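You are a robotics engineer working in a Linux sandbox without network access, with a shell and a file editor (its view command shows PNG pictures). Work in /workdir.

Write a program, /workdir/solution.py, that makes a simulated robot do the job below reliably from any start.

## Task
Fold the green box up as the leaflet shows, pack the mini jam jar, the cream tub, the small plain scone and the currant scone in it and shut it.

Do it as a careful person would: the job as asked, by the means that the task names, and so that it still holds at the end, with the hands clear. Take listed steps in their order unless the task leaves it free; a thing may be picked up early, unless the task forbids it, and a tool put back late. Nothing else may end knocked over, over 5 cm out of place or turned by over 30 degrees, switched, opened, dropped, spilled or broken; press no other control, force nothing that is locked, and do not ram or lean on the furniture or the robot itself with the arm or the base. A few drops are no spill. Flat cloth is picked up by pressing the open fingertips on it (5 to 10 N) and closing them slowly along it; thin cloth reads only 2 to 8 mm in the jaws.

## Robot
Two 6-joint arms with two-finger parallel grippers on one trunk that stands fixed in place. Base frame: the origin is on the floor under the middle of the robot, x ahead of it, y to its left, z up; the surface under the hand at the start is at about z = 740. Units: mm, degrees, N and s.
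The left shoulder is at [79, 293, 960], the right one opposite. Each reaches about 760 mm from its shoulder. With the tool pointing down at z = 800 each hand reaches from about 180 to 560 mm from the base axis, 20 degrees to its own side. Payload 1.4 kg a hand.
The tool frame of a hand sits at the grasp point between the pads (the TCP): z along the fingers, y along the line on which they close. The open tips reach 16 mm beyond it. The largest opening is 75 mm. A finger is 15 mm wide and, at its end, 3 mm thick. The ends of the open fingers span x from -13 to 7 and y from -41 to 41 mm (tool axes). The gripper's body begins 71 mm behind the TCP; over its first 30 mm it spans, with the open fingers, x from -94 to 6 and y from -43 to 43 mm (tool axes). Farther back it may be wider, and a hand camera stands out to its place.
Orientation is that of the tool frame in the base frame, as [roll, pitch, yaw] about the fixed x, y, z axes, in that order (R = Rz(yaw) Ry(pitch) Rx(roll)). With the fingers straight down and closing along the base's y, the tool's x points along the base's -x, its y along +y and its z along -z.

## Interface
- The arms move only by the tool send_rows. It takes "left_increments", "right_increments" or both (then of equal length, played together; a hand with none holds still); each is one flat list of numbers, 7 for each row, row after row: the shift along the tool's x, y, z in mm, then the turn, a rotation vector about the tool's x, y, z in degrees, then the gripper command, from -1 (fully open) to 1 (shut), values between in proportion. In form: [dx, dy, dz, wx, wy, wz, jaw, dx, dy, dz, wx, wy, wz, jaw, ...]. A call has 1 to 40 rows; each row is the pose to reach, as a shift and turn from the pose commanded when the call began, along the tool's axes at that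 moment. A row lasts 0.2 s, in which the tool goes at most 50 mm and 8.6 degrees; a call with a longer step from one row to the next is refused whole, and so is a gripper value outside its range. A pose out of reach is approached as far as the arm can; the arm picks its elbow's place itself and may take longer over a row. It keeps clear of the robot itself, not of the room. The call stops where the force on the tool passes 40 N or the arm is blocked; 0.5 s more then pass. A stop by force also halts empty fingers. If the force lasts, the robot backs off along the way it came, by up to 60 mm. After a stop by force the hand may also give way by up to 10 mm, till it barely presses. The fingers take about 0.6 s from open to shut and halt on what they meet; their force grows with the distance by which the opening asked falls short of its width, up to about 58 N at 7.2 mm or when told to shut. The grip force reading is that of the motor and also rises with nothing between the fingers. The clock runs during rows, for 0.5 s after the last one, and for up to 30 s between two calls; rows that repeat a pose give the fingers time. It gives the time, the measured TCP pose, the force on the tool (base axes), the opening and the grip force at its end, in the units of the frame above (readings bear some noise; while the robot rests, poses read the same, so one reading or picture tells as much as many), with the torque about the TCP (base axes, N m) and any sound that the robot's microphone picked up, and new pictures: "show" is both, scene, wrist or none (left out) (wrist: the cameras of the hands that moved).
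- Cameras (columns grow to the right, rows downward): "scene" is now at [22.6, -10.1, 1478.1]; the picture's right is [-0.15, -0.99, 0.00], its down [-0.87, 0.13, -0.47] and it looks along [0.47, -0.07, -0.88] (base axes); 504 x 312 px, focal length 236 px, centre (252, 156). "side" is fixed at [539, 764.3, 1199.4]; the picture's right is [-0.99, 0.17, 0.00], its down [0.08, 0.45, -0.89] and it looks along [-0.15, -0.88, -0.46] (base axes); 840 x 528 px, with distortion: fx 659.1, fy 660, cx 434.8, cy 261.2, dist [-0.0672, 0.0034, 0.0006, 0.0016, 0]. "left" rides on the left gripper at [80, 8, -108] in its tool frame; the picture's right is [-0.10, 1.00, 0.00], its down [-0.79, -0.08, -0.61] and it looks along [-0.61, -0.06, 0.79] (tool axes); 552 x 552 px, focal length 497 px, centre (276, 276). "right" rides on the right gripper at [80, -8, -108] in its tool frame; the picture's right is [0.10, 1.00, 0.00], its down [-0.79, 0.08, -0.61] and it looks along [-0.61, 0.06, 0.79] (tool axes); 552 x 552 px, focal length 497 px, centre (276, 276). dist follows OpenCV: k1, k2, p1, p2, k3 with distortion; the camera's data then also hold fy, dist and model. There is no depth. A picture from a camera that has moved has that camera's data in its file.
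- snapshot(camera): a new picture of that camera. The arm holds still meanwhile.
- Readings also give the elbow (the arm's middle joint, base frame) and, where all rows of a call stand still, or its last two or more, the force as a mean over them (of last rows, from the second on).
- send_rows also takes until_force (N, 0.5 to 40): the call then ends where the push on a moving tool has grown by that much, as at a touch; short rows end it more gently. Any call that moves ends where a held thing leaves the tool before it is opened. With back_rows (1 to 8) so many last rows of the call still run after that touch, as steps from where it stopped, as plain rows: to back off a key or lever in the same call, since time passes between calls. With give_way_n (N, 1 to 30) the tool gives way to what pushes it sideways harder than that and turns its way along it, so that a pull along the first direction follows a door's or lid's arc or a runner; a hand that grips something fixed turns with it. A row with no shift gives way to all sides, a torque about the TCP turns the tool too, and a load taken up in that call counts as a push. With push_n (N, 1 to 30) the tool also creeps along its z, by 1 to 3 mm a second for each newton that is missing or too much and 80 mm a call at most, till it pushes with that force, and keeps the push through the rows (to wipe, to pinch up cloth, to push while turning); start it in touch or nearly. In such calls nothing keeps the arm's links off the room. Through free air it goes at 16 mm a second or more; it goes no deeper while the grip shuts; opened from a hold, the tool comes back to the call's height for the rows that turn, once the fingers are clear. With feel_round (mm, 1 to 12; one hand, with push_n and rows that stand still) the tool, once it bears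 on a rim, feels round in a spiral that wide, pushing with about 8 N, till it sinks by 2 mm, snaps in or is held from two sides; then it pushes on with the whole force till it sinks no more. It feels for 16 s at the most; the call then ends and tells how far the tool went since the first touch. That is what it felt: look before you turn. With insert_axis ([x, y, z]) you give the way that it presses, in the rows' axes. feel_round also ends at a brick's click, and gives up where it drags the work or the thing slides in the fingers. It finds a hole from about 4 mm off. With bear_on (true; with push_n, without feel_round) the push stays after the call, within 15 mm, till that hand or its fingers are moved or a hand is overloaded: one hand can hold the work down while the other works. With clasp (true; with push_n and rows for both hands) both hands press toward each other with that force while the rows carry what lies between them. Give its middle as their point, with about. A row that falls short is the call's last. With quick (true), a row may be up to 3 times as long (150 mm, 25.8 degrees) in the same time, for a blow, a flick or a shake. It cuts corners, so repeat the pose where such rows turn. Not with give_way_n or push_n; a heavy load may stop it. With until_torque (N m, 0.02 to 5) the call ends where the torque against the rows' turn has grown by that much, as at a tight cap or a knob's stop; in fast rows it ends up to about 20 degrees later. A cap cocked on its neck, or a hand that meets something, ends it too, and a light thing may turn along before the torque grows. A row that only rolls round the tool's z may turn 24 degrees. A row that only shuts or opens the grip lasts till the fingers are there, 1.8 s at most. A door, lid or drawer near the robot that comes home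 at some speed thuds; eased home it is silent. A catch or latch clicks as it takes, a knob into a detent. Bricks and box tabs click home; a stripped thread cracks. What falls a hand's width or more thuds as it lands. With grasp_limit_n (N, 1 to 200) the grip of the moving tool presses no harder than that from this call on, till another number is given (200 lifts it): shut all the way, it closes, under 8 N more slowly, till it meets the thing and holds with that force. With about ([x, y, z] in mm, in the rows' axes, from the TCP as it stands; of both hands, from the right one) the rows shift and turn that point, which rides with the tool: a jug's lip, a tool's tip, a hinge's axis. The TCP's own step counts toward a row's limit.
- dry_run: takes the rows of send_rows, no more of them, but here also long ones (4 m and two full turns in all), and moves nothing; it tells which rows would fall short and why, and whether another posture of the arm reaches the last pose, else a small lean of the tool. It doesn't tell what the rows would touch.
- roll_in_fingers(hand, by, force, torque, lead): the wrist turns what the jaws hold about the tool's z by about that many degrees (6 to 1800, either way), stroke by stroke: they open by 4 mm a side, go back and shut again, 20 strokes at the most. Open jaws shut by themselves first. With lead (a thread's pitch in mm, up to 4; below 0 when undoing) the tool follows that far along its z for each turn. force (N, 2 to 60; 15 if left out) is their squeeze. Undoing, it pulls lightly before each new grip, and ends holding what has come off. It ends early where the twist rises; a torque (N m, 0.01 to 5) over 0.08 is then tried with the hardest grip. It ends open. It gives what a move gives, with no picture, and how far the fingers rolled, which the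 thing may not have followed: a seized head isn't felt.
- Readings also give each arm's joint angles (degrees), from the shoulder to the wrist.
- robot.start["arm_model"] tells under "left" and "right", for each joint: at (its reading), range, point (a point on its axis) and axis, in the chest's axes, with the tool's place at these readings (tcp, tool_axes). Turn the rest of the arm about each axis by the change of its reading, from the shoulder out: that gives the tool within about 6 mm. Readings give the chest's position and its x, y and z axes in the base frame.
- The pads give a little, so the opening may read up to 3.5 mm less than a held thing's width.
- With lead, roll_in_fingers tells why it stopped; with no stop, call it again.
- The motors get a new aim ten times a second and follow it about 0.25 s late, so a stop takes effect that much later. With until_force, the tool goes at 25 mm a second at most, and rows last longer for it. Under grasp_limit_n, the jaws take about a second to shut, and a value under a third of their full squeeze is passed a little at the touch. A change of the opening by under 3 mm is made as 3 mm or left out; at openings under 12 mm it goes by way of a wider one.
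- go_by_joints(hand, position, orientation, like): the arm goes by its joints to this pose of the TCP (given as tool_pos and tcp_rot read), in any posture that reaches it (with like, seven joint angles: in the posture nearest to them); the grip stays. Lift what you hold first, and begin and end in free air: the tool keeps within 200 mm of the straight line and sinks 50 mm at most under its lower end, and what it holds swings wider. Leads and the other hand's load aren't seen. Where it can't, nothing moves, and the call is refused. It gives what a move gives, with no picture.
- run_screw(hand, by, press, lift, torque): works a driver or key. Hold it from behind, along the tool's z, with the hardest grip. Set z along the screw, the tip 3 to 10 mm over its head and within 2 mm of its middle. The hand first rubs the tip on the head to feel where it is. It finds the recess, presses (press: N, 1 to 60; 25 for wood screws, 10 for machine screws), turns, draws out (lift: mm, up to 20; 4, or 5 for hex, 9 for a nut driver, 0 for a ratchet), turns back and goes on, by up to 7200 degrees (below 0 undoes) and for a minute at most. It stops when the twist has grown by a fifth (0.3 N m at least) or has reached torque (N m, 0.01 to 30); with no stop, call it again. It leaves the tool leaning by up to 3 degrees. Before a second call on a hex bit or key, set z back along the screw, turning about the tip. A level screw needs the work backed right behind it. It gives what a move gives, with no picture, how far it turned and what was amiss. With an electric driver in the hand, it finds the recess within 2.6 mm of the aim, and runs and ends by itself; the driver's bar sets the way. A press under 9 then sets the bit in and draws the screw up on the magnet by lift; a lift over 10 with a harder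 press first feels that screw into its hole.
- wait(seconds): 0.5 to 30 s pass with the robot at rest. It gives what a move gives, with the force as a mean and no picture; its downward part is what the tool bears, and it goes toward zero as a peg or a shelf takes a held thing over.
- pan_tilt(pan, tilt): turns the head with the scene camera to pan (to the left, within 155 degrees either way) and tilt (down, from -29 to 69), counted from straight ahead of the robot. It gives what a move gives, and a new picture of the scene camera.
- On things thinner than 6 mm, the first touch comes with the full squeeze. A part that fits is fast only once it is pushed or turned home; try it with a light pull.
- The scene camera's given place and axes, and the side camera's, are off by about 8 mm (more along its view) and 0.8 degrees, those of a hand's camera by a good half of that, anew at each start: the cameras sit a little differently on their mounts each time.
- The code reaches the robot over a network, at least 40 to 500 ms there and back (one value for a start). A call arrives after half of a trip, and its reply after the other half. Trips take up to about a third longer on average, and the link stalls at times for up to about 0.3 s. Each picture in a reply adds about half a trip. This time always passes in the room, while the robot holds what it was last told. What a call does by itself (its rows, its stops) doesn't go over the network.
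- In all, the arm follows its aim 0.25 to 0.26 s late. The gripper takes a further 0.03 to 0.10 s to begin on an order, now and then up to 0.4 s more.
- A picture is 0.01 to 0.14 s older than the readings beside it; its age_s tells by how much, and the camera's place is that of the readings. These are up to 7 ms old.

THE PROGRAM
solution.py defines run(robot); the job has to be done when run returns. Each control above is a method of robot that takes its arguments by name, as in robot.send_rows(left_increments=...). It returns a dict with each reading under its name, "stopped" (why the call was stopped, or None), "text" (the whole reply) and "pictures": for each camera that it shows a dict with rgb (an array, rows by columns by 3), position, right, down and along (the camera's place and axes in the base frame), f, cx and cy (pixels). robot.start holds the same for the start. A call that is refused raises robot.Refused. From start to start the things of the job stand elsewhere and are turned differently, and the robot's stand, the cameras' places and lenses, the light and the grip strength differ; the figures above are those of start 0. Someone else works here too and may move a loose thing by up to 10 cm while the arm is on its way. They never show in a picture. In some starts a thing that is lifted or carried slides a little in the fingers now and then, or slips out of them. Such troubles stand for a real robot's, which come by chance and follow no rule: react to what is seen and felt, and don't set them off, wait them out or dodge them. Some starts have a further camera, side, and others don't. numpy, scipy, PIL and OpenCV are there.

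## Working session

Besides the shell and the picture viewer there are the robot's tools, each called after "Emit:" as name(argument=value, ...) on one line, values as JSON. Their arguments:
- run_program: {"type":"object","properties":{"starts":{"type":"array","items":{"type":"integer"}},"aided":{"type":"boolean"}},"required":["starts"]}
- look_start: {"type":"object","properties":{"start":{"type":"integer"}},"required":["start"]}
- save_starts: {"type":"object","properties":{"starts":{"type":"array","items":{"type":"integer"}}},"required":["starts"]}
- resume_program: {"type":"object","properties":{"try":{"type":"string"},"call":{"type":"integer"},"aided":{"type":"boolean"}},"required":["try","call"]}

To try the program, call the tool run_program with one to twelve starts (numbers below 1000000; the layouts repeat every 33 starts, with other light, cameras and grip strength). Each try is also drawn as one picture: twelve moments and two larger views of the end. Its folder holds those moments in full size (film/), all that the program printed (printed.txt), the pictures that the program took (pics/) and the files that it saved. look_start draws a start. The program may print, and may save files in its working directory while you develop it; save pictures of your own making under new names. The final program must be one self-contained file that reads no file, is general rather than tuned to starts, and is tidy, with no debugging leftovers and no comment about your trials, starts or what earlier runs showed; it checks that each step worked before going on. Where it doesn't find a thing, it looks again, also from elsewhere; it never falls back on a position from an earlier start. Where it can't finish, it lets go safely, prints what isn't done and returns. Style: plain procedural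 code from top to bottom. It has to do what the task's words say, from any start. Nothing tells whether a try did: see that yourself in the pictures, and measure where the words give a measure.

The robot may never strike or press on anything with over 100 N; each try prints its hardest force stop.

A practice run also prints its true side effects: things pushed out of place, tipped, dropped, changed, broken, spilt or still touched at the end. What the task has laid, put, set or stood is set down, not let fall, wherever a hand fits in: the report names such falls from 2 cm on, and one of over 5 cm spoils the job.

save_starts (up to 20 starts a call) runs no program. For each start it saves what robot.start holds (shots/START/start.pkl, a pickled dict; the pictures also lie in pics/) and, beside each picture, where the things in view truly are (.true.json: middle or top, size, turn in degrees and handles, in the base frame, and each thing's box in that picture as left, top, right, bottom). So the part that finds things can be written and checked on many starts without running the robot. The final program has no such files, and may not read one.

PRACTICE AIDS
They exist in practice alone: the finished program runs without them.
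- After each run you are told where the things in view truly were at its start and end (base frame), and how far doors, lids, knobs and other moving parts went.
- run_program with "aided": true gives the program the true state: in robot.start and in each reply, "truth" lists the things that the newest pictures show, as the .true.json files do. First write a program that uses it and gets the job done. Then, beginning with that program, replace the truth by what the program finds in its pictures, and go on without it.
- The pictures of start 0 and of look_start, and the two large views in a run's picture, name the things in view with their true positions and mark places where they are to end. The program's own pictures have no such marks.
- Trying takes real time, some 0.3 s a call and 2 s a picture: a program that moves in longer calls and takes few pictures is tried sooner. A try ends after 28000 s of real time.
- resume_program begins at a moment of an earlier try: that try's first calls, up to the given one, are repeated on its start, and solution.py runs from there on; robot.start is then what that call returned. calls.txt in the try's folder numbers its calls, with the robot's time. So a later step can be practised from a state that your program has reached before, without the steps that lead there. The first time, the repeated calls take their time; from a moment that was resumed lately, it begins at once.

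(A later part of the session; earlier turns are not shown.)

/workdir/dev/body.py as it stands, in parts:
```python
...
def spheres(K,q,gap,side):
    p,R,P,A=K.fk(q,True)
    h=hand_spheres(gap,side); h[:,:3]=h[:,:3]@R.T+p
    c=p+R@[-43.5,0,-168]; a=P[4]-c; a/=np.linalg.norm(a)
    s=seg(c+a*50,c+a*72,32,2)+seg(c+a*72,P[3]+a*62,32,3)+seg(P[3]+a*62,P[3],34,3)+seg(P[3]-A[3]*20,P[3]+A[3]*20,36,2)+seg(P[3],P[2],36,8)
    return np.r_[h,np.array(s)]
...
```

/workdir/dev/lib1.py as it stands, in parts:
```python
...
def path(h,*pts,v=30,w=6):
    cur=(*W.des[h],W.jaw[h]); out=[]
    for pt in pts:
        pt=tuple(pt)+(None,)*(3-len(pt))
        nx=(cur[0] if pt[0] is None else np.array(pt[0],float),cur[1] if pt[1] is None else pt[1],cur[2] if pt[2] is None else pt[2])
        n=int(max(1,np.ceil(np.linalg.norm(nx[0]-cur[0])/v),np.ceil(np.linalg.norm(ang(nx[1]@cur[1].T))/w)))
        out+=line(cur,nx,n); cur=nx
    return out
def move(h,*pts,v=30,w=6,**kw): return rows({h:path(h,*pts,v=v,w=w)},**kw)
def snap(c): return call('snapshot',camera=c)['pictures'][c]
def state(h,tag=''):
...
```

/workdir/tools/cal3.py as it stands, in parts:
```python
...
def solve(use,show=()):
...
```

View /workdir/view/a.png

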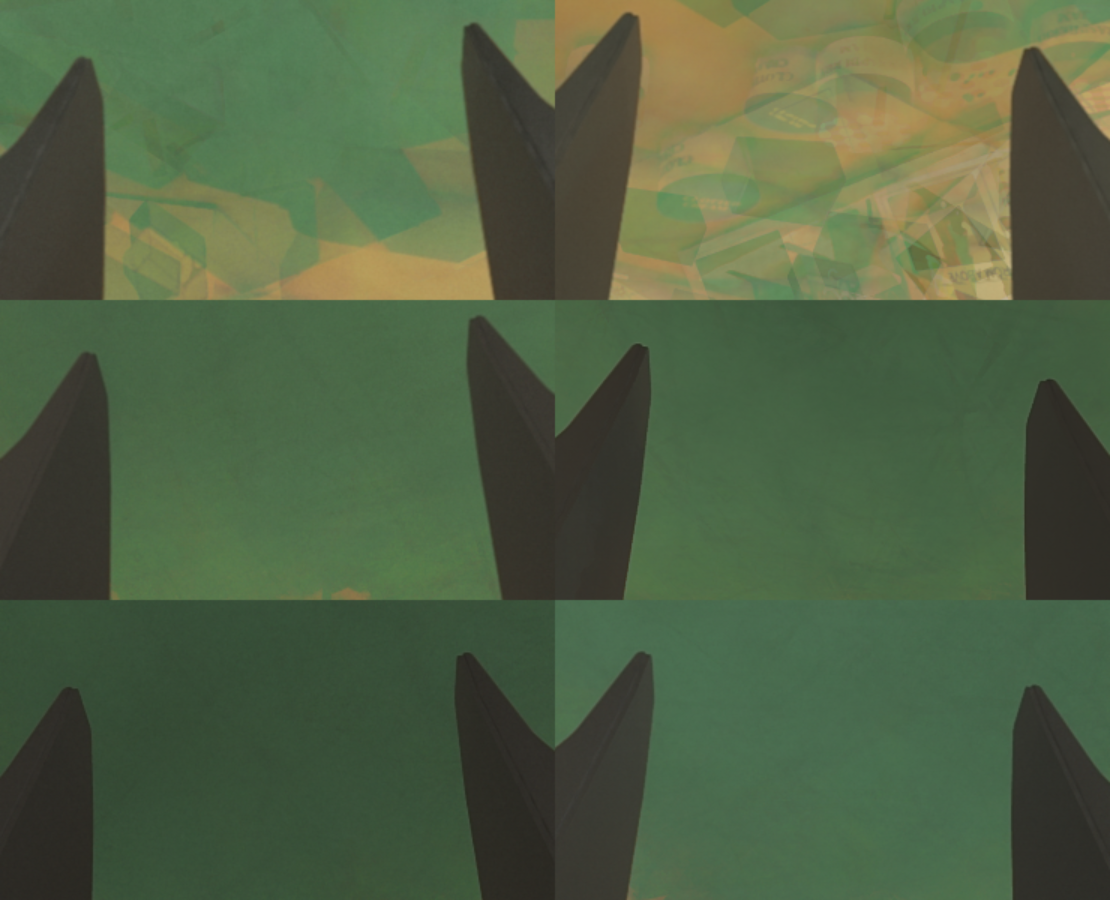

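```bash
mkdir -p /workdir/src; cd /workdir/src; cat > a_base.py <<'EOF'
"""Fold the flat mailer box, pack the four cream-tea things in it and shut it.

Lengths are in mm and angles in degrees. The work is done in the table frame: x to the robot's
right, y ahead of it, z up from the table top. The box frame has its origin in the middle of the
box's floor, x toward its right side wall and y toward its lid.
"""
from types import SimpleNamespace

import cv2
import numpy as np
from scipy import ndimage
from scipy.spatial.transform import Rotation

HANDS = ("left", "right")
SIDE = {"left": -1, "right": 1}
OTHER = {"left": "right", "right": "left"}
TABLE_AXES = np.array([[0.0, -1, 0], [1, 0, 0], [0, 0, 1]])
TABLE_ORIGIN = np.array([0.0, 0, 740])
X, Y, Z = np.eye(3)

S = SimpleNamespace()


class Failed(Exception):
    """A step could not be done."""


def turn(vector):
    """Rotation matrix of a rotation vector."""
    return cv2.Rodrigues(np.radians(np.array(vector, float)))[0]


def turn_vector(matrix):
    return Rotation.from_matrix(matrix).as_rotvec(degrees=True)


def turned(point, angle):
    """A point of the plane, turned about the origin."""
    return np.asarray(point, float) @ turn(Z * angle)[:2, :2].T


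def sin(angle):
    return np.sin(np.radians(angle))


def cos(angle):
    return np.cos(np.radians(angle))


def wrap(angle):
    return (angle + 180) % 360 - 180


EOF
cat > b_model.py <<'EOF'
# ---------------------------------------------------------------- the blank

CARD = 3.0
WALL_Y, WALL_HIGH, LID_Y, TUCK_Y = 61.5, 65.8, 127.3, 247.5
EAR_X, SIDE_X, TOP_X, INNER_X, EDGE_X, WING_X = 99.6, 103.3, 169.3, 176.0, 237.9, 91.3


def mirrored(outline, x=-1, y=1):
    return [(x * a, y * b) for a, b in reversed(outline)]


def whole(half, x=-1, y=1):
    return half + mirrored(half, x, y)


def make_panels():
    """Name -> parent, a point and the axis of its crease, and its outline on the flat blank."""
    ear = [(EAR_X, 64.2), (151, 64.2), (155.4, 68), (155.4, 110), (128, 123.3), (EAR_X, 125)]
    wing = [(WING_X, 129.5), (105, 133), (117, 140.3), (132, 156), (147.4, 181), (147.4, 221),
            (WING_X, 240)]
    tuck = [(87, TUCK_Y), (87, 288), (84, 297.5), (77, 304.5), (67, 307.8)]
    front = [(0, -117), (7, -119), (10.5, -127), (EAR_X, -127), (EAR_X, -WALL_Y)]
    panels = {
        "floor": (None, (0, 0), X, whole([(SIDE_X, -WALL_Y), (SIDE_X, WALL_Y)])),
        "front": ("floor", (0, -WALL_Y), -X, front + mirrored(front[1:])),
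        "back": ("floor", (0, WALL_Y), X, whole([(EAR_X, WALL_Y), (EAR_X, LID_Y)])),
        "lid": ("back", (0, LID_Y), X, whole([(WING_X, LID_Y), (WING_X, TUCK_Y)])),
        "tuck": ("lid", (0, TUCK_Y), X, whole(tuck)),
    }
    for hand, s in SIDE.items():
        for name, parent, x, outline in (
                ("outer", "floor", SIDE_X, whole([(SIDE_X, -62.5), (TOP_X, -62.5)], 1, -1)),
                ("top", hand + " outer", TOP_X, whole([(TOP_X, -59), (INNER_X, -58.7)], 1, -1)),
                ("inner", hand + " top", INNER_X, whole([(INNER_X, -58.7), (EDGE_X, -55.8)], 1, -1)),
                ("front ear", "front", EAR_X, mirrored(ear, 1, -1)),
                ("back ear", "back", EAR_X, ear),
                ("wing", "lid", WING_X, wing)):
            panels[f"{hand} {name}"] = (parent, (s * x, 0), -s * Y,
                                        outline if s > 0 else mirrored(outline))
    return panels


PANELS = make_panels()
NAMES = list(PANELS)
SLOTS = [[(x, y), (x, y + 25.5), (x + 5.5, y + 25.5), (x + 5.5, y)]
         for x in (-98.5, 93) for y in (-45, 19.5)]


def make_blank_map():
    """Picture of the flat blank, 2 pixels a mm, that holds each panel's number plus one."""
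    image = np.zeros((1300, 1300), np.uint8)
    shapes = [(k + 1, PANELS[name][3]) for k, name in enumerate(NAMES)] + [(0, s) for s in SLOTS]
    for value, outline in shapes:
        cv2.fillPoly(image, [np.int32((np.array(outline) + 325) * 16)], value, shift=3)
    return image


BLANK_MAP = make_blank_map()


def panel_at(points):
    """Number of the panel at each point of the flat blank, -1 where there is none."""
    cell = np.clip(np.round((points[..., :2] + 325) * 2), 0, 1299).astype(int)
    return BLANK_MAP[cell[..., 1], cell[..., 0]].astype(int) - 1


def make_edges():
    """Points along all panels' edges: panel, place, outward normal, and whether the edge is cut."""
    shapes = [(k, PANELS[name][3]) for k, name in enumerate(NAMES)] + [(0, s) for s in SLOTS]
    rows = []
    for k, outline in shapes:
        corners = np.array(outline, float)
        for a, b in zip(corners, np.roll(corners, -1, 0)):
            length = np.linalg.norm(b - a)
            count = int(length / 4.5)
            normal = np.array([b[1] - a[1], a[0] - b[0]]) / length
            rows += [(k, *(a + (b - a) * (i + 0.5) / count), 0, *normal, 0) for i in range(count)]
    rows = np.array(rows)
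    rows = rows[(abs(rows[:, 1]) < EDGE_X - 0.5) | (abs(abs(rows[:, 2]) - 32) > 12)]
    cut = panel_at(rows[:, 1:4] + rows[:, 4:7]) < 0
    return rows[:, 0].astype(int), rows[:, 1:4], rows[:, 4:7], cut


EDGE_PANEL, EDGE_POINT, EDGE_NORMAL, EDGE_CUT = make_edges()

# The estimate is one vector: each arm's errors, the head camera's, the box's place, its creases.
ARM = {"left": 0, "right": 32}
HEAD = slice(64, 70)
BOX = slice(70, 73)
CREASE = {name: 72 + k for k, name in enumerate(NAMES) if k}
SIZE = 72 + len(NAMES)


def panel_frames(x):
    """Rotation and shift that take each panel's middle plane from the flat blank to the table."""
    frames = {"floor": (turn(Z * x[BOX][2]), np.array([*x[BOX][:2], CARD / 2]))}
    for name in NAMES[1:]:
        parent, point, axis, _ = PANELS[name]
        point = np.array([*point, 0.0])
        rotation, shift = frames[parent]
        fold = turn(axis * x[CREASE[name]])
        frames[name] = (rotation @ fold, shift + rotation @ (point - fold @ point))
    return np.array([f[0] for f in frames.values()]), np.array([f[1] for f in frames.values()])


def carries(name, child):
    """Whether folding the crease of one panel moves the other."""
    return child is not None and (name == child or carries(name, PANELS[child][0]))


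CARRIED = {name: np.array([carries(name, child) for child in NAMES]) for name in CREASE}


def crease(name):
    return S.x[CREASE[name]]


def expect(index, value=None, spread=0.0, afresh=False):
    """Tell the estimate that some of its entries may have changed."""
    index = np.atleast_1d(np.arange(SIZE)[index])
    if afresh:
        S.cov[index] = 0
        S.cov[:, index] = 0
    if value is not None:
        S.x[index] = value
    S.cov[index, index] += np.square(spread)


def expect_crease(name, angle, spread):
    expect(CREASE[name], angle, spread, afresh=True)


# ---------------------------------------------------------------- the arms

JOINTS = [0, 1, 3, 4, 5, 6]
FRICTION_LAG = np.array([0.27, 0.7, 0.57, 0.42, 0.47, 0.42])
SERVO_BIAS = np.array([0, 0, -0.2, 0.05, 0, 0])
BACKLASH = np.array([0.17, 0.05, 0.03, 0.07, 0.04, 0.06])
# Spread of an arm's errors: joint zeros, the six links, the stand's tilt, the camera's mount.
ARM_SPREAD = np.r_[0.8, 0.8, 0.8, 2.2, 1.8, 3, [6] * 3, [2] * 15, 0.4, 0.4, 3.5, 2, 5, [0.3] * 3]
FINGERS_DOWN = np.array([[0.0, 1, 0], [-1, 0, 0], [0, 0, -1]]) * [1, 1, 1]


def read_pose(hand):
    place = TABLE_AXES @ (np.array(S.reply[hand + "_tool_pos"]) - TABLE_ORIGIN)
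    axes = Rotation.from_euler("xyz", S.reply[hand + "_tcp_rot"], degrees=True).as_matrix()
    return place, TABLE_AXES @ axes


def make_arm(hand):
    model = S.reply["arm_model"][hand]
    chest = np.array(S.reply["chest position"]) - TABLE_ORIGIN
    axes = np.array(model["axis"])[JOINTS] @ TABLE_AXES.T
    points = (np.r_[np.array(model["point"])[JOINTS], [model["tcp"]]] + chest) @ TABLE_AXES.T
    return SimpleNamespace(
        zero=np.array(model["at"])[JOINTS], limits=np.array(model["range"])[JOINTS],
        axes=axes / np.linalg.norm(axes, axis=1)[:, None], links=np.diff(points, axis=0, prepend=0),
        tool=Rotation.from_matrix(TABLE_AXES @ np.array(model["tool_axes"]).T).as_matrix(),
        way=np.zeros(6), mount=None)


def chain(hand, joints, errors=np.zeros(32)):
    """The tool's place and axes at these joint angles, and each joint's point, axis and frame."""
    arm = S.arm[hand]
    frame, place = turn([*errors[24:26], 0]), arm.links[0] + errors[6:9]
    points, axes, frames = [], [], []
    for i in range(6):
        points.append(place)
        axes.append(frame @ arm.axes[i])
        frame = frame @ turn(arm.axes[i] * (joints[i] + errors[i] - arm.zero[i]))
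        frames.append(frame)
        place = place + frame @ (arm.links[i + 1] + (errors[9 + 3 * i:12 + 3 * i] if i < 5 else 0))
    return place, frame @ arm.tool, np.array(points), np.array(axes), frames


def arm_errors(hand, x=None):
    return (S.x if x is None else x)[ARM[hand]:ARM[hand] + 32]


def solve_joints(hand, place, axes, joints, errors=np.zeros(32)):
    """Joint angles for a tool pose, and how far the nearest one is from its limit."""
    for _ in range(40):
        got_place, got_axes, points, joint_axes, _ = chain(hand, joints, errors)
        miss = np.r_[place - got_place, 3.5 * turn_vector(axes @ got_axes.T)]
        if abs(miss).max() < 0.1:
            limits = S.arm[hand].limits
            return joints, min((joints - limits[:, 0]).min(), (limits[:, 1] - joints).min())
        slope = np.r_[np.radians(np.cross(joint_axes, got_place - points)).T, 3.5 * joint_axes.T]
        step = np.linalg.solve(slope.T @ slope + 0.005 * np.eye(6), slope.T @ miss)
        joints = joints + step * min(1, 20 / abs(step).max())
    return joints, -99.0


def read_joints(hand):
    rough = np.array(S.reply[hand + "_joint angles"])[JOINTS]
    return solve_joints(hand, *read_pose(hand), rough)[0]


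def link_angles(hand):
    return read_joints(hand) - BACKLASH * S.arm[hand].way


def true_pose(hand):
    return chain(hand, link_angles(hand), arm_errors(hand))[:2]


EOF
python3 - <<'EOF'
import numpy as np
T=np.array([[0.0, -1, 0], [1, 0, 0], [0, 0, 1]]); print(T@np.diag([-1,1,-1]))
import pickle; s=pickle.load(open('/workdir/shots/2/start.pkl','rb')); print({k:v for k,v in s.items() if k not in('pictures','text','arm_model')}); print(s['arm_model']['left']); print({k:v for k,v in s['pictures']['scene'].items() if k!='rgb'})
EOF
```

```text
[[ 0. -1.  0.]
 [-1.  0.  0.]
 [ 0.  0. -1.]]
{'stopped': None, 'clock': 0.0, 'left_tool_pos': [267.0, 52.4, 957.3], 'left_tcp_rot': [-179.4, -0.1, 179.7], 'left_force': [-0.5, 0.1, 0.3], 'left_moment': [-0.05, -0.01, 0.03], 'left_finger_gap': 75.1, 'left_grasp_force': 0.1, 'left_joint angles': [44.3, 17.5, 0.0, 89.5, 72.7, 89.5, 44.1], 'left_elbow': [130.9, 230.0, 1212.2], 'right_tool_pos': [338.5, -200.5, 956.0], 'right_tcp_rot': [179.5, -0.2, -179.9], 'right_force': [0.1, -0.4, -0.8], 'right_moment': [-0.01, 0.01, 0.0], 'right_finger_gap': 75.1, 'right_grasp_force': 0.1, 'right_joint angles': [16.9, 14.6, 0.0, 93.6, 71.9, 89.5, 16.8], 'right_elbow': [142.8, -275.1, 1215.0], 'chest position': [0.1, 0.1, 960.0], 'chest axes': [[1.0, 0.0, 0.0], [0.0, 1.0, 0.0], [0.0, 0.0, 1.0]], 'head pan, tilt': [-6.8, 50.0]}
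{'at': [44.35, 17.5, 0.0, 89.49, 72.65, 89.46, 44.09], 'range': [[-148.0, 173.0], [-88.0, 118.0], [0.0, 0.0], [2.0, 175.0], [-88.0, 88.0], [2.0, 178.0], [-118.0, 118.0]], 'point': [[60.0, 300.0, -40.9], [74.3, 286.0, 0.0], [74.3, 286.0, 0.0], [131.1, 230.5, 251.8], [311.2, 54.5, 237.5], [339.7, 26.5, 163.8], [311.4, 53.8, 128.2]], 'axis': [[0.0, 0.0, -1.0], [0.699, 0.7151, 0.0], [0.0, 0.0, 0.0], [0.699, 0.7151, 0.0], [0.699, 0.7151, 0.0], [0.7151, -0.699, 0.0061], [0.0022, 0.011, 0.9999]], 'slides': [False, False, False, False, False, False, False], 'tcp': [267.1, 52.5, -2.7], 'tool_axes': [[-1.0, 0.0045, 0.0021], [0.0045, 0.9999, -0.011], [-0.0022, -0.011, -0.9999]]}
{'position': array([  37.1,   -9.8, 1494.1]), 'right': array([-0.1178, -0.993 ,  0.    ]), 'down': array([-0.7608,  0.0902, -0.6427]), 'along': array([ 0.6382, -0.0757, -0.7661]), 'f': 198.8, 'cx': 252.0, 'cy': 156.0, 'age_s': 0.114}
```

```bash
cd /workdir/src; sed -i 's/^FINGERS_DOWN = .*/FINGERS_DOWN = np.array([[0.0, -1, 0], [-1, 0, 0], [0, 0, -1]])/' b_model.py
cat > c_move.py <<'EOF'
# ---------------------------------------------------------------- moving

def pose(x, y, z, yaw=0, lean=(0, 0), gap=0, finger=0):
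    """A hand's pose. At yaw 0 its camera is toward the robot and its jaws close along x; lean tips
    its body toward x and y. The place is that of the middle between the fingertips, or with finger
    1 or -1 that of the inner edge of the fingertip that is on the right or left at yaw 0."""
    return np.array([x, y, z, yaw, *lean, gap, finger], float)


def changed(p, shift=(0, 0, 0), z=None, gap=None):
    p = p.copy()
    p[:3] += shift
    p[2], p[6] = p[2] if z is None else z, p[6] if gap is None else gap
    return p


def on_box(p):
    """A pose given in the box frame, in the table frame."""
    x, y, yaw = S.x[BOX]
    return np.r_[turned(p[:2], yaw) + (x, y), p[2], p[3] + yaw, turned(p[4:6], yaw), p[6:]]


def to_box(point):
    return np.r_[turned(point[:2] - S.x[BOX][:2], -S.x[BOX][2]), point[2:3]]


def tip_offset(p):
    return np.array([2, -p[7] * p[6] / 2, 16])


def tool_pose(p):
    axes = turn([-p[5], p[4], 0]) @ turn(Z * p[3]) @ FINGERS_DOWN
    return p[:3] - axes @ tip_offset(p), axes


def tip(hand):
    """Where the point of the hand that its last pose named has truly got to."""
    place, axes = true_pose(hand)
    return place + axes @ tip_offset(S.arm[hand].goal)


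def joints_for(hand, p, near=None):
    if near is None:
        out = p[:2] - S.arm[hand].links[0][:2]
        heading = -SIDE[hand] * np.degrees(np.arctan2(out[0], out[1]))
        near = np.array([heading, 30, 90, 60, 90, 0.0])
        near[5] = heading - SIDE[hand] * p[3]
    return solve_joints(hand, *tool_pose(p), near, arm_errors(hand))


def reaches(hand, *poses, margin=4):
    return all(joints_for(hand, p)[1] > margin for p in poses)


def call(name, **arguments):
    reply = getattr(S.robot, name)(**arguments)
    S.calls += 1  #DEV
    note_truth(reply)  #DEV
    if "left_tool_pos" in reply:
        S.reply = reply
    return reply


def jump(hand, p):
    """Go by the joints through free air. This also fixes the pose that later rows start from."""
    arm = S.arm[hand]
    joints, margin = joints_for(hand, p)
    if margin < 1:
        raise Failed(f"the {hand} hand does not reach {p[:3].round()}")
    place, axes = chain(hand, joints)[:2]
    angles = Rotation.from_matrix(TABLE_AXES.T @ axes).as_euler("xyz", degrees=True)
    call("go_by_joints", hand=hand, position=(TABLE_AXES.T @ place + TABLE_ORIGIN).tolist(),
         orientation=angles.tolist(), like=np.insert(joints, 2, 0).tolist())
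    arm.way = np.sign(joints - arm.joints)
    arm.command, arm.joints, arm.goal = (place, axes), joints, changed(p, gap=arm.goal[6])


def plan_rows(hand, poses, step, spin):
    """Rows along straight lines through the poses, led so as to make up for the joints' friction."""
    arm = S.arm[hand]
    here, joints, way, rows = arm.goal, arm.joints, arm.way, []
    for there in poses:
        (a, a_axes), (b, b_axes) = tool_pose(here), tool_pose(there)
        swing = np.linalg.norm(turn_vector(b_axes @ a_axes.T))
        count = int(max(np.linalg.norm(b - a) / step, max(swing, abs(there[3] - here[3])) / spin)) + 1
        for k in range(1, count + 1):
            p = here + (there - here) * k / count
            solved, margin = joints_for(hand, p, joints)
            if margin < 1.5:
                raise Failed(f"the {hand} hand does not reach {p[:3].round()}")
            way, joints = np.clip(way + (solved - joints) / 0.1, -1, 1), solved
            command = chain(hand, joints + SERVO_BIAS + (FRICTION_LAG + BACKLASH) * way)[:2]
            rows.append((command, p, joints, way))
        here = there
    return rows


def move_both(paths, step=30, spin=6, **options):
    """Play a path for each named hand. Returns False where the robot ended the call early."""
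    plans = {hand: plan_rows(hand, poses, step, spin) for hand, poses in paths.items()}
    total = max(map(len, plans.values()))
    for first in range(0, total, 40):
        arguments, last = {}, min(first + 40, total)
        for hand, rows in plans.items():
            arm, numbers = S.arm[hand], []
            place, axes = arm.command
            for k in range(first, last):
                arm.command, arm.goal, arm.joints, arm.way = rows[min(k, len(rows) - 1)]
                numbers += [*(arm.command[0] - place) @ axes, *turn_vector(axes.T @ arm.command[1]),
                            np.clip(1 - arm.goal[6] / 37.5, -1, 1)]
            arguments[hand + "_increments"] = [float(n) for n in numbers]
        reply = call("send_rows", **arguments, **options)
        if reply["stopped"] or "short" in reply["text"]:
            log("STOP", reply["stopped"], reply["text"].split("\n")[-1][:200])  #DEV
            for hand in plans:
                take_stock(hand)
            return False
    return True


def move(hand, *poses, **options):
    return move_both({hand: poses}, **options)


def take_stock(hand):
    """Take the pose that the arm reads for the one it was last told."""
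    arm = S.arm[hand]
    place, axes = true_pose(hand)
    up = -axes[:, 2]
    lean = up[:2] * np.degrees(np.arccos(min(up[2], 1))) / max(np.linalg.norm(up[:2]), 1e-9)
    level = turn([lean[1], -lean[0], 0]) @ axes
    yaw = np.degrees(np.arctan2(level[0, 0], -level[1, 0]))
    arm.goal = np.r_[place + axes @ tip_offset(arm.goal), yaw, lean, arm.goal[6:]]
    arm.command, arm.joints = read_pose(hand), read_joints(hand)


def here(hand):
    return S.arm[hand].goal.copy()


def set_up(robot):
    S.robot, S.reply = robot, robot.start
    S.calls = 0  #DEV
    S.x = np.zeros(SIZE)
    S.cov = np.diag(np.r_[ARM_SPREAD, ARM_SPREAD, [8] * 3, [0.8] * 3, np.zeros(SIZE - 70)] ** 2)
    S.arm = {hand: make_arm(hand) for hand in HANDS}
    S.things = {}
    for hand, arm in S.arm.items():
        arm.goal = pose(0, 0, 0, gap=75)
        take_stock(hand)
        place, axes = read_pose(hand)
        eye, view = given_camera(S.reply["pictures"][hand])
        arm.mount = ((eye - place) @ axes, axes.T @ view)


EOF
cat > d_see.py <<'EOF'
# ---------------------------------------------------------------- seeing the box

def given_camera(picture):
    view = Rotation.from_matrix(np.array([picture[k] for k in ("right", "down", "along")]).T)
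    return TABLE_AXES @ (np.array(picture["position"]) - TABLE_ORIGIN), TABLE_AXES @ view.as_matrix()


def project(shot, points):
    local = (points - shot.eye) @ shot.view
    return local[..., :2] / np.maximum(local[..., 2:], 1) * shot.f + shot.centre


def rays(shot, pixels):
    flat = (np.asarray(pixels, float) - shot.centre) / shot.f
    return np.concatenate([flat, np.ones_like(flat[..., :1])], -1) @ shot.view.T


def sample(image, pixels, outside=0.0):
    return ndimage.map_coordinates(image, [pixels[..., 1] - 0.5, pixels[..., 0] - 0.5], np.float32,
                                   order=1, cval=outside)


def aim_camera(shot):
    """Set a picture's camera by the estimate, and how its place and turn depend on the estimate."""
    slope = np.zeros((6, SIZE))
    if shot.camera == "scene":
        shot.eye, shot.view = shot.given[0] + S.x[HEAD][:3], turn(S.x[HEAD][3:]) @ shot.given[1]
        slope[:, HEAD] = np.eye(6)
    else:
        errors, (offset, view) = arm_errors(shot.camera), S.arm[shot.camera].mount
        place, axes, points, joint_axes, frames = chain(shot.camera, shot.joints, errors)
        shot.eye, shot.view = place + axes @ (offset + errors[26:29]), axes @ turn(errors[29:]) @ view
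        turns = np.r_[joint_axes, [X, Y]]
        shifts = np.radians(np.cross(turns, shot.eye - np.r_[points, points[:1], points[:1]]))
        own = slope[:, ARM[shot.camera]:ARM[shot.camera] + 32]
        own[:, [0, 1, 2, 3, 4, 5, 24, 25]] = np.c_[shifts, turns].T
        own[:3, 6:24] = np.hstack([np.eye(3), *frames[:5]])
        own[:3, 26:29] = own[3:, 29:] = axes
    shot.slope = slope


def body_spheres(hand, joints, gap):
    """The gripper, its camera, the wrist and the forearm as rows of centre and radius."""
    place, axes, points, _, _ = chain(hand, joints, arm_errors(hand))
    rods = [((-43, 0, -95), (-43, 0, -175), 31), ((-10, 0, -112), (70, 0, -112), 10),
            ((87, 0, -112), (87, 0, -112), 24)]
    for s in (-1, 1):
        y = s * gap / 2
        rods += [((2, y + s * 2, 11), (0, y + s * 5, -12), 6),
                 ((-4, y + s * 9, -26), (-4, y + s * 12, -50), 12),
                 ((-12, y + s * 4, -2), (-42, y + s * 8, -33), 7),
                 ((-28, y + s * 11, -45), (-84, y + s * 11, -58), 12),
                 ((-10, s * 22, -72), (-80, s * 22, -72), 20)]
    rods = [(place + axes @ a, place + axes @ b, r) for a, b, r in rods]
    wrist = place + axes @ (-43, 0, -168)
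    housing = wrist + (points[4] - wrist) * 72 / np.linalg.norm(points[4] - wrist)
    rods += [(wrist, housing, 32), (housing, points[3], 34), (points[3], points[2], 36),
             (points[2], points[1], 36)]
    return np.array([(*c, r) for a, b, r in rods
                     for c in np.linspace(a, b, int(np.linalg.norm(b - a) / r) + 2)])


def cover(shot, mask, spheres):
    depths = (spheres[:, :3] - shot.eye) @ shot.view[:, 2]
    for centre, radius, depth in zip(project(shot, spheres[:, :3]), spheres[:, 3], depths):
        if depth > radius and abs(centre).max() < 3000:
            stretch = np.sqrt(1 + np.sum(((centre - shot.centre) / shot.f) ** 2))
            cv2.circle(mask, np.int32(centre).tolist(), int(radius * shot.f / depth * stretch), 1, -1)


def robot_mask(shot):
    """Where the robot's own parts hide the table in a picture."""
    mask = np.zeros(shot.rgb.shape[:2], np.uint8)
    for hand in HANDS:
        gap = S.reply[hand + "_finger_gap"]
        if hand != shot.camera:
            cover(shot, mask, body_spheres(hand, link_angles(hand), gap) + (0, 0, 0, 6))
            continue
        place, axes = true_pose(hand)
        parts = [[(8, y, z) for y in (-47, 47) for z in (-64, -80)] + [(-94, -47, -64), (-94, 47, -64)]]
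        for s in (-1, 1):
            parts.append([(x, s * (gap / 2 + y), z) for x, thick, z in
                          ((8, 3, 16), (-5, 3, 16), (8, 25, -50), (8, 25, -66), (-94, 25, -50))
                          for y in (0, thick)])
        for part in parts:
            hull = cv2.convexHull(np.int32(project(shot, place + np.array(part) @ axes.T)))
            cv2.fillConvexPoly(mask, hull, 1)
            cv2.polylines(mask, [hull], True, 1, 14 if S.arm[hand].mounted else 50)
    return mask


def take(camera, picture=None):
    """A new picture with its camera, its greenness and what hides parts of it."""
    picture = picture or call("snapshot", camera=camera)["pictures"][camera]
    shot = SimpleNamespace(camera=camera, rgb=np.asarray(picture["rgb"]), f=picture["f"],
                           centre=np.array([picture["cx"], picture["cy"]]), given=given_camera(picture),
                           joints=None if camera == "scene" else link_angles(camera))
    aim_camera(shot)
    smooth = cv2.GaussianBlur(shot.rgb.astype(np.float32), (0, 0), 0.7) + 4
    red, green, blue = smooth.transpose(2, 0, 1)
    shot.smooth = smooth
    shot.green = np.log(green / np.maximum(red, 0.9 * blue))
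    shot.contrast = (green - red) / cv2.GaussianBlur(green, (0, 0), 8)
    shot.hidden = robot_mask(shot)
    return shot


def cast(eye, directions, frames):
    """How many lengths of each direction it is from the eye to each panel's nearer face."""
    rotations, shifts = frames
    starts = np.einsum("ki,kij->kj", eye - shifts, rotations)[:, None]
    ways = directions @ rotations
    reach = (np.sign(starts[..., 2]) * CARD / 2 - starts[..., 2]) / (ways[..., 2] + 1e-9)
    hit = panel_at(starts + ways * reach[..., None]) == np.arange(len(NAMES))[:, None]
    return np.where(hit & (reach > 0), reach, np.inf)


def visible_edges(shot, frames):
    """The edge points that should show as a border of green: panels, points, pixels, normals."""
    rotations, shifts = frames[0][EDGE_PANEL], frames[1][EDGE_PANEL]
    middle = np.einsum("nij,nj->ni", rotations, EDGE_POINT) + shifts
    outward = np.einsum("nij,nj->ni", rotations, EDGE_NORMAL)
    face = rotations[:, :, 2] * np.sign(np.sum((shot.eye - middle) * rotations[:, :, 2], 1))[:, None]
    points = middle + face * CARD / 2
    pixels = project(shot, points)
    along = project(shot, points + np.cross(face, outward)) - pixels
    normals = along[:, ::-1] * (1, -1) / (np.linalg.norm(along, axis=1)[:, None] + 1e-9)
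    spread = np.sum((project(shot, points + outward) - pixels) * normals, 1)
    normals *= np.sign(spread)[:, None]
    cut_width = np.sum((project(shot, points - face * CARD) - pixels) * normals, 1)
    depth = (points - shot.eye) @ shot.view[:, 2]
    keep = (depth > 30) & (abs(spread) * depth > 0.15 * shot.f) & (sample(shot.hidden, pixels, 1) == 0)
    keep = np.flatnonzero(keep)
    open_view = cast(shot.eye, rays(shot, pixels[keep]), frames).min(0) > depth[keep] - 5
    beyond = cast(shot.eye, rays(shot, pixels[keep] + 1.5 * normals[keep]), frames).min(0)
    keep = keep[open_view & (np.isinf(beyond) | (EDGE_CUT[keep] & (cut_width[keep] > 2.5)))]
    return EDGE_PANEL[keep], points[keep], pixels[keep], normals[keep]


def edge_slopes(shot, x, frames, panels, points, pixels, normals):
    """How far each edge point moves along its normal with the camera, the box and each crease."""
    depth = (points - shot.eye) @ shot.view[:, 2]
    pull = np.c_[normals, -np.sum(normals * (pixels - shot.centre), 1) / shot.f]
    pull = (pull * (shot.f / depth)[:, None]) @ shot.view.T
    columns = [-pull, -np.radians(np.cross(points - shot.eye, pull)), pull[:, :2],
               np.radians(np.cross(points - frames[1][0], pull))[:, 2:]]
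    for k, name in enumerate(NAMES[1:], 1):
        _, point, axis, _ = PANELS[name]
        arm = points - (frames[0][k] @ (*point, 0) + frames[1][k])
        columns.append(np.radians(np.cross(arm, pull) @ (frames[0][k] @ axis)) * CARRIED[name][panels])
    return np.column_stack(columns)


def find_borders(shot, pixels, normals, ranges):
    """How far along its normal from each pixel green ends; nan where it does not within range."""
    steps = np.arange(-int(ranges.max()) - 5, int(ranges.max()) + 6)
    line = pixels[:, None] + normals[:, None] * steps[:, None]
    green, contrast = sample(shot.green, line, np.nan), sample(shot.contrast, line, np.nan)
    inside = 2 if shot.camera == "scene" else 3
    fits = (green[:, 5 - inside:-5 - inside] > 0.13) & (np.minimum(green[:, 7:-3], green[:, 9:-1]) < 0.11)
    fits &= (sample(shot.hidden, line, 1)[:, 5:-5] == 0) & (abs(steps[5:-5]) <= ranges[:, None])
    drop = np.nan_to_num(contrast[:, 4:-6] - contrast[:, 6:-4])
    best = (drop * fits * (1 - 0.4 * abs(steps[5:-5]) / ranges[:, None])).argmax(1)
    best, rows = np.clip(best, 1, drop.shape[1] - 2), np.arange(len(pixels))
    before, peak, after = (drop[rows, best + k] for k in (-1, 0, 1))
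    fine = np.clip((before - after) / np.minimum(2 * (before - 2 * peak + after), -1e-6), -0.5, 0.5)
    return np.where(fits[rows, best] & (peak > 0.04), steps[5:-5][best] + fine, np.nan)


def fit_box(shot, least=0.55):
    """Correct the whole estimate by the box's edges in a picture. Returns for each panel how many
    of its edge points were met and how many should show, or None where the picture does not fit."""
    link = np.r_[shot.slope, np.eye(SIZE)[BOX.start:]]
    jitter = np.zeros(len(link))
    jitter[:6] = [0.2] * 3 + [0.03] * 3 if shot.camera == "scene" else [0.6] * 3 + [0.15] * 3
    prior = link @ S.cov @ link.T + np.diag(jitter ** 2)
    eye, view, change, unit = shot.eye, shot.view, np.zeros(len(link)), np.eye(len(link))
    for share in (2.5, 2, 1.5, 1, 0.7, 0.45, 0.3, 0.15, 0.07, 0, 0):
        x = np.r_[S.x[:BOX.start], S.x[BOX.start:] + change[6:]]
        shot.eye, shot.view = eye + change[:3], turn(change[3:6]) @ view
        frames = panel_frames(x)
        panels, points, pixels, normals = visible_edges(shot, frames)
        if len(panels) < 15:
            break
        slopes = edge_slopes(shot, x, frames, panels, points, pixels, normals)
        ranges = np.minimum(share * np.sqrt(np.sum(slopes @ prior * slopes, 1)), 40 * share) + 4
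        offsets = find_borders(shot, pixels, normals, ranges)
        found = np.isfinite(offsets)
        slopes, ranges, target = slopes[found], ranges[found], offsets[found] + slopes[found] @ change
        for _ in range(4):
            miss = target - slopes @ change
            weights = 1 / (1 + (4 * miss / ranges) ** 2) / (ranges / 2.5) ** 2
            information = slopes.T @ (slopes * weights[:, None])
            pull = np.linalg.solve(unit + information @ prior, slopes.T @ (weights * target))
            change = prior @ pull
    met = abs(offsets) < 2.5 if len(panels) >= 15 else np.zeros(0, bool)
    show_fit(shot, pixels, met, change, prior)  #DEV
    if met.sum() < max(15, least * len(met)):
        aim_camera(shot)
        return None
    gain = S.cov @ link.T
    S.x = S.x + gain @ pull
    S.cov = S.cov - gain @ np.linalg.solve(unit + information @ prior, information) @ gain.T
    S.cov = (S.cov + S.cov.T) / 2
    return {name: (met[panels == k].sum(), (panels == k).sum()) for k, name in enumerate(NAMES)}


def fit_fingertips(shot):
    """Find where a hand's camera sits from its open fingertips, seen against the green card."""
    hand, half = shot.camera, S.reply[shot.camera + "_finger_gap"] / 2 + 1.2
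    offset, view = S.arm[hand].mount
    corners = np.array([(7.5, -half, 16), (7.5, half, 16)])

    def seen(errors):
        local = (corners - offset - errors[:3]) @ turn(errors[3:]) @ view
        return local[:, :2] / local[:, 2:] * shot.f + shot.centre

    index = np.arange(26, 32) + ARM[hand]
    found = []
    for column, row in seen(S.x[index]).astype(int):
        window = shot.green[row - 50:row + 60, column - 45:column + 45]
        level = (np.percentile(window, 80) + np.percentile(window[-20:], 15)) / 2
        labels = ndimage.label(ndimage.binary_opening(window < level, np.ones((3, 3))))[0]
        finger = labels == np.bincount(labels[-1], minlength=2)[1:].argmax() + 1
        rows, columns = np.nonzero(finger)
        if len(rows) < 200 or rows.min() < 5 or finger[rows.min() + 8].sum() > 22:
            return False
        found.append((column - 44.5 + columns[rows < rows.min() + 4].mean(), row - 50 + rows.min()))
    for _ in range(2):
        slope = np.array([(seen(S.x[index] + e) - seen(S.x[index])).ravel() for e in np.eye(6)]).T
        gain = S.cov[:, index] @ slope.T
        gain = gain @ np.linalg.inv(slope @ gain[index] + 1.5 * np.eye(4))
        S.x = S.x + gain @ (found - seen(S.x[index])).ravel()
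        S.cov = S.cov - gain @ slope @ S.cov[index]
    log("fingertips", hand, np.ravel(found), (found - seen(S.x[index])).ravel(), S.x[index])  #DEV
    S.arm[hand].mounted = True
    return True


EOF
sed -i 's/mount=None)/mount=None, mounted=False)/' b_model.py
cat > /workdir/dev/devtools.py <<'EOF'
# development hooks, appended to the build
import pickle, os
np.set_printoptions(suppress=True, linewidth=220, precision=1)
LOG = open('log.txt', 'a') if 'runs' in os.getcwd() else None
TRUTH = {}
SHOW = [True]
def log(*a): print(f'#{getattr(S, "calls", 0)}', *a, file=LOG, flush=True)
def note_truth(r):
    if r.get('truth') and r.get('pictures'):
        TRUTH.clear(); TRUTH.update({t['name']: t for t in r['truth']})
def short(n): return ''.join(w[0] if w in ('left', 'right') else w[:2].capitalize() for w in n.replace(' wall', '').replace('lid wing', 'wing').replace(' flap', '').split())
def truth(tag=''):
    b = TRUTH.get('green box')
    log(tag, 'TRUTH', ' '.join(f"{short(n[10:])}={t['now']:.0f}" for n, t in sorted(TRUTH.items()) if 'now' in t and abs(t['now']) > 0.7), b and (-b['centre'][1], b['centre'][0], b['centre'][2], b['yaw'] + 90, b['tilt']))
def estimate(tag=''):
    log(tag, 'EST', ' '.join(f"{short(n)}={crease(n):.0f}" for n in sorted(CREASE) if abs(crease(n)) > 0.7), S.x[BOX])
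def state(h, tag=''):
    log(tag, h[0], 'tip', to_box(tip(h)), 'err', tip(h) - here(h)[:3], 'F', TABLE_AXES @ S.reply[h + '_force'], 'gap', S.reply[h + '_finger_gap'], S.reply.get('sound', ''))
def show_fit(shot, pixels, met, change, prior):
    if not SHOW[0]: return
    log('fit', shot.camera, f'{met.sum()}/{len(met)}', change[:9])
    im = shot.rgb[..., ::-1].copy(); im[shot.hidden > 0] //= 2
    for p, m in zip(pixels, met): cv2.circle(im, (int(p[0]), int(p[1])), 1, (0, 255, 255) if m else (0, 0, 255), -1)
    os.makedirs('fit', exist_ok=True); cv2.imwrite(f'fit/{S.calls:03d}_{shot.camera}.jpg', im)
def save(name):
    pickle.dump({k: v for k, v in S.__dict__.items() if k not in ('robot', 'reply')}, open(name + '.pkl', 'wb')); log('SAVED', name)
def restore(robot, path):
    S.__dict__.update(pickle.load(open(path, 'rb'))); S.robot, S.reply = robot, robot.start
EOF
cat > /workdir/tools/build.py <<'EOF'
"""build.py dev [exp.py] -> dev/core.py + solution.py (with hooks) ; build.py final -> clean solution.py"""
import glob,sys
src=''.join(open(f).read() for f in sorted(glob.glob('/workdir/src/*.py')))
if sys.argv[1]=='final':
    open('/workdir/solution.py','w').write(''.join(l for l in src.splitlines(True) if '#DEV' not in l).rstrip()+'\n')
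else:
    src+='\n'+open('/workdir/dev/devtools.py').read(); open('/workdir/dev/core.py','w').write(src)
    open('/workdir/solution.py','w').write(src+'\n'+(open(sys.argv[2]).read() if len(sys.argv)>2 else ''))
EOF
cd /workdir; python3 tools/build.py dev; cat > tools/t.py <<'EOF'
import sys,time; sys.path.insert(0,'/workdir/dev')
from core import *
import types
os.chdir('/workdir/view'); SHOW[0]=False
for run in ('014_start2','014_start35','015_start3','015_start25','015_start7'):
    D,st=pickle.load(open(f'/workdir/runs/{run}/d.pkl','rb')); set_up(types.SimpleNamespace(start=st))
    b=[t for t in st['truth'] if t['name']=='green box'][0]; tr=np.array([-b['centre'][1],b['centre'][0],b['yaw']+90])
    expect(BOX,tr+[6,-5,1],[12,12,2]); t0=time.time(); E=[]; bad=0
    for h,r,s in D[1:]:
        S.reply=r; S.arm[h].way=s; shot=take(h,r['pictures'][h])
        if r[h+'_finger_gap']>74 and not S.arm[h].mounted:
            if fit_fingertips(shot): shot=take(h,r['pictures'][h])
        eye,view=shot.eye,shot.view; tp=true_pose(h)[0]; loc=(tp-eye)@view; bx=to_box(tp)
        if fit_box(shot) is None: bad+=1; continue
        E.append(to_box(shot.eye+shot.view@loc)-bx)
    E=np.array(E); n=np.linalg.norm(E,axis=1)
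    print(run,'bad',bad,'box err',S.x[BOX]-tr,'t %.2f'%((time.time()-t0)/len(D)),'med',np.median(abs(E),0),'p90',np.percentile(abs(E),90,0),n[:10]); print('   cam',S.x[26:32],S.x[58:64],'off',S.x[:6],S.x[32:38])
EOF
python3 tools/t.py
```

```text
#0 fingertips left [136.4 239.  418.7 212. ] [-0.2  0.5  0.1 -0.9] [-0.8 -0.1  8.4 -0.2  0.   0.4]
#0 fingertips right [139.8 208.  406.7 229. ] [ 0.9  0.6 -1.3  0.2] [ 2.2  0.3  0.6 -0.3  0.   0.2]
014_start2 bad 0 box err [-2.4  5.6  0. ] t 0.04 med [0.6 0.7 0.5] p90 [2.5 1.8 1.7] [21.6  3.9  3.6  2.6  1.7  2.6  1.9  1.8  1.6  0.9]
   cam [-1.2 -0.3  9.2 -0.3 -0.1  0.3] [ 2.1  0.2  0.9 -0.4 -0.   0.3] off [ 0.2  0.1 -0.5 -2.6  2.1 -2.5] [ 0.1  0.2 -0.4 -2.4  0.7  3.3]
#0 fingertips left [145.4 219.  406.2 197. ] [-0.  -0.2  0.1  0.1] [ 1.4 -0.5 -4.   0.  -0.1 -0.1]
#0 fingertips right [139.  189.  408.4 213. ] [ 0.6 -0.  -1.1  0.7] [-3.2  0.3 -0.8 -0.2 -0.2 -0.1]
014_start35 bad 1 box err [-1.7  5.9 -0.1] t 0.04 med [0.5 0.6 0.7] p90 [3.4 2.4 2. ] [17.4  7.2  4.1  2.8  1.6  6.   3.   2.2  2.1  2.8]
   cam [ 1.1 -0.8 -3.  -0.1 -0.3 -0.1] [-3.3  0.2 -0.7 -0.3 -0.2 -0. ] off [ 0.4 -0.  -0.3 -2.5  2.1 -2.1] [-0.   0.4 -0.5 -2.4  0.7  3.5]
#0 fingertips left [148.  215.  409.4 192. ] [ 0.2 -0.2 -0.1 -0.1] [ 0.2 -0.8 -4.6  0.1 -0.   0. ]
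#0 fingertips right [144.8 210.  419.6 233. ] [-0. -0.  0.  0.] [ 0.1 -1.5  4.   0.2 -0.   0.1]
015_start3 bad 0 box err [ 0.9 -6.4 -0. ] t 0.05 med [0.4 0.4 0.3] p90 [1.7 1.8 0.9] [3.1 1.9 4.1 2.  3.  3.2 1.4 2.7 1.3 1.2]
   cam [-0.1 -2.7 -3.1 -0.6 -0.3 -0.2] [ 0.3 -2.2  5.6 -0.1 -0.5  0. ] off [ 0.   0.  -0.1  1.3  1.1  5.4] [ 0.7  0.1 -0.3  0.1  1.   3.1]
#0 fingertips left [136.7 239.  401.1 215. ] [-0.   0.5 -0.3 -0.3] [ 4.4  2.5  0.9 -0.3  0.1  0.1]
#0 fingertips right [148.1 216.  409.4 238. ] [ 0.2  0.1 -0.1  0.3] [ 5.2 -1.  -1.   0.1  0.1 -0. ]
015_start25 bad 0 box err [-0.6 -6.9 -0.1] t 0.05 med [0.5 0.4 0.4] p90 [1.8 1.3 1.2] [6.8 5.5 2.2 3.1 3.  5.5 1.  2.6 0.7 1.6]
   cam [ 3.5  2.7  2.7 -0.1 -0.1  0. ] [ 4.5 -1.   0.5  0.  -0.1  0.1] off [-0.3  0.4 -0.3  0.7 -0.2  0. ] [-0.3  0.6 -0.1  0.1 -0.5  0.1]
#0 fingertips left [131.7 220.  411.3 199. ] [-0.1 -0.4  0.1  0.6] [-3.   0.5  4.5  0.1 -0.  -0.3]
#0 fingertips right [142.4 214.  414.1 233. ] [-0.1  0.8  0.1 -0.9] [ 1.4 -0.5  2.8 -0.2  0.   0.4]
015_start7 bad 0 box err [ 2.5 -8.7 -0.5] t 0.05 med [0.6 0.4 0.4] p90 [1.7 1.6 1.3] [6.9 5.4 2.2 3.4 2.2 1.8 3.  1.8 2.3 1.2]
   cam [-3.7 -0.8  6.7 -0.3 -0.4 -0.6] [ 0.4  0.4  4.4  0.1 -0.1  0.7] off [-0.2  0.4 -0.4  2.2 -1.1  1.2] [ 0.6  0.4 -0.4  0.8  2.4  2.1]
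```

```bash
cd /workdir
cat >> dev/devtools.py <<'EOF'
def fold_state(**angles):
    x = S.x.copy()
    for k, v in angles.items():
        for n in CREASE:
            if n == k.replace('_', ' ') or n.endswith(' ' + k.replace('_', ' ')) and k not in ('front', 'back'): x[CREASE[n]] = v
    return x
_G = np.array([(a, b, 0) for a in np.arange(-240, 241, 5.) for b in np.arange(-127, 310, 5.)]); _K = panel_at(_G); _G, _K = np.r_[_G[_K >= 0], EDGE_POINT], np.r_[_K[_K >= 0], EDGE_PANEL]
def panel_cloud(x):
    R, t = panel_frames(x); return np.einsum('nij,nj->ni', R[_K], _G) + t[_K]
def spheres_at(h, p):
    j, m = joints_for(h, p); return body_spheres(h, j, p[6]), m
def clear_panels(sp, x, skip=(), ignore=0, at=None):
    P = panel_cloud(x); k = np.array([not any(NAMES[i] == s for s in skip) for i in range(len(NAMES))])[_K]
    if ignore: sp = sp[np.linalg.norm(sp[:, :3] - at, axis=1) > ignore]
    d = np.linalg.norm(sp[:, None, :3] - P[k][None], axis=2) - sp[:, 3:] - 1.5; i = np.unravel_index(d.argmin(), d.shape)
    return round(d[i]), NAMES[_K[k][i[1]]]
def clear_arms(a, b): return round((np.linalg.norm(a[:, None, :3] - b[None, :, :3], axis=2) - a[:, None, 3] - b[None, :, 3]).min())
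def offline(box=(0, 390, 0)):
    import types
    set_up(types.SimpleNamespace(start=pickle.load(open('/workdir/shots/2/start.pkl', 'rb')))); S.x[BOX] = box
def peek(tag='', cam='side'):
    call('snapshot', camera=cam); truth(tag)
EOF
mkdir -p exp; cat > exp/e1.py <<'EOF'
def viewpoint(target, height, yaw, lean=(0, 0), gap=75):
    p = pose(*target, 0, yaw, lean, gap)
    sight = tool_pose(p)[1] @ (-78, 0, 124)
    return changed(p, sight * height / sight[2])
def run(robot):
    set_up(robot)
    b=[t for t in robot.start['truth'] if t['name']=='green box'][0]
    expect(BOX,[-b['centre'][1],b['centre'][0],b['yaw']+90],[12,12,2])
    for h in HANDS: jump(h,pose(SIDE[h]*380,260,230,SIDE[h]*-20,gap=75))
    for h in HANDS:
        s=SIDE[h]
        for tg,hh,yaw,lean in (((0,90),150,0,(0,0)),((s*60,20),110,s*70,(0,0)),((s*110,60),90,0,(s*20,-10)),((0,0),80,s*100,(0,-15)),((s*80,150),100,-s*30,(s*10,-25))):
            move(h,on_box(viewpoint(tg,hh,yaw,lean)),step=45,spin=8)
            shot=take(h)
            if not S.arm[h].mounted and fit_fingertips(shot): shot=take(h)
            fit_box(shot)
        move(h,pose(s*330,280,200,0,gap=75),step=45,spin=8)
    save('a')
    for h in HANDS:
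        s=SIDE[h]
        for p in (pose(s*60,0,20,0),pose(s*260,0,20,0,(s*15,0)),pose(0,-100,20,s*90,(0,-15))):
            move(h,on_box(changed(p,z=60)),on_box(p)); state(h,'hover')
            move(h,on_box(changed(p,z=-12)),step=8); state(h,'touch')
            move(h,on_box(changed(p,z=60)))
        move(h,pose(s*330,280,200,0,gap=75),step=45,spin=8)
EOF
python3 tools/build.py dev exp/e1.py
```

```text
(no output)
```

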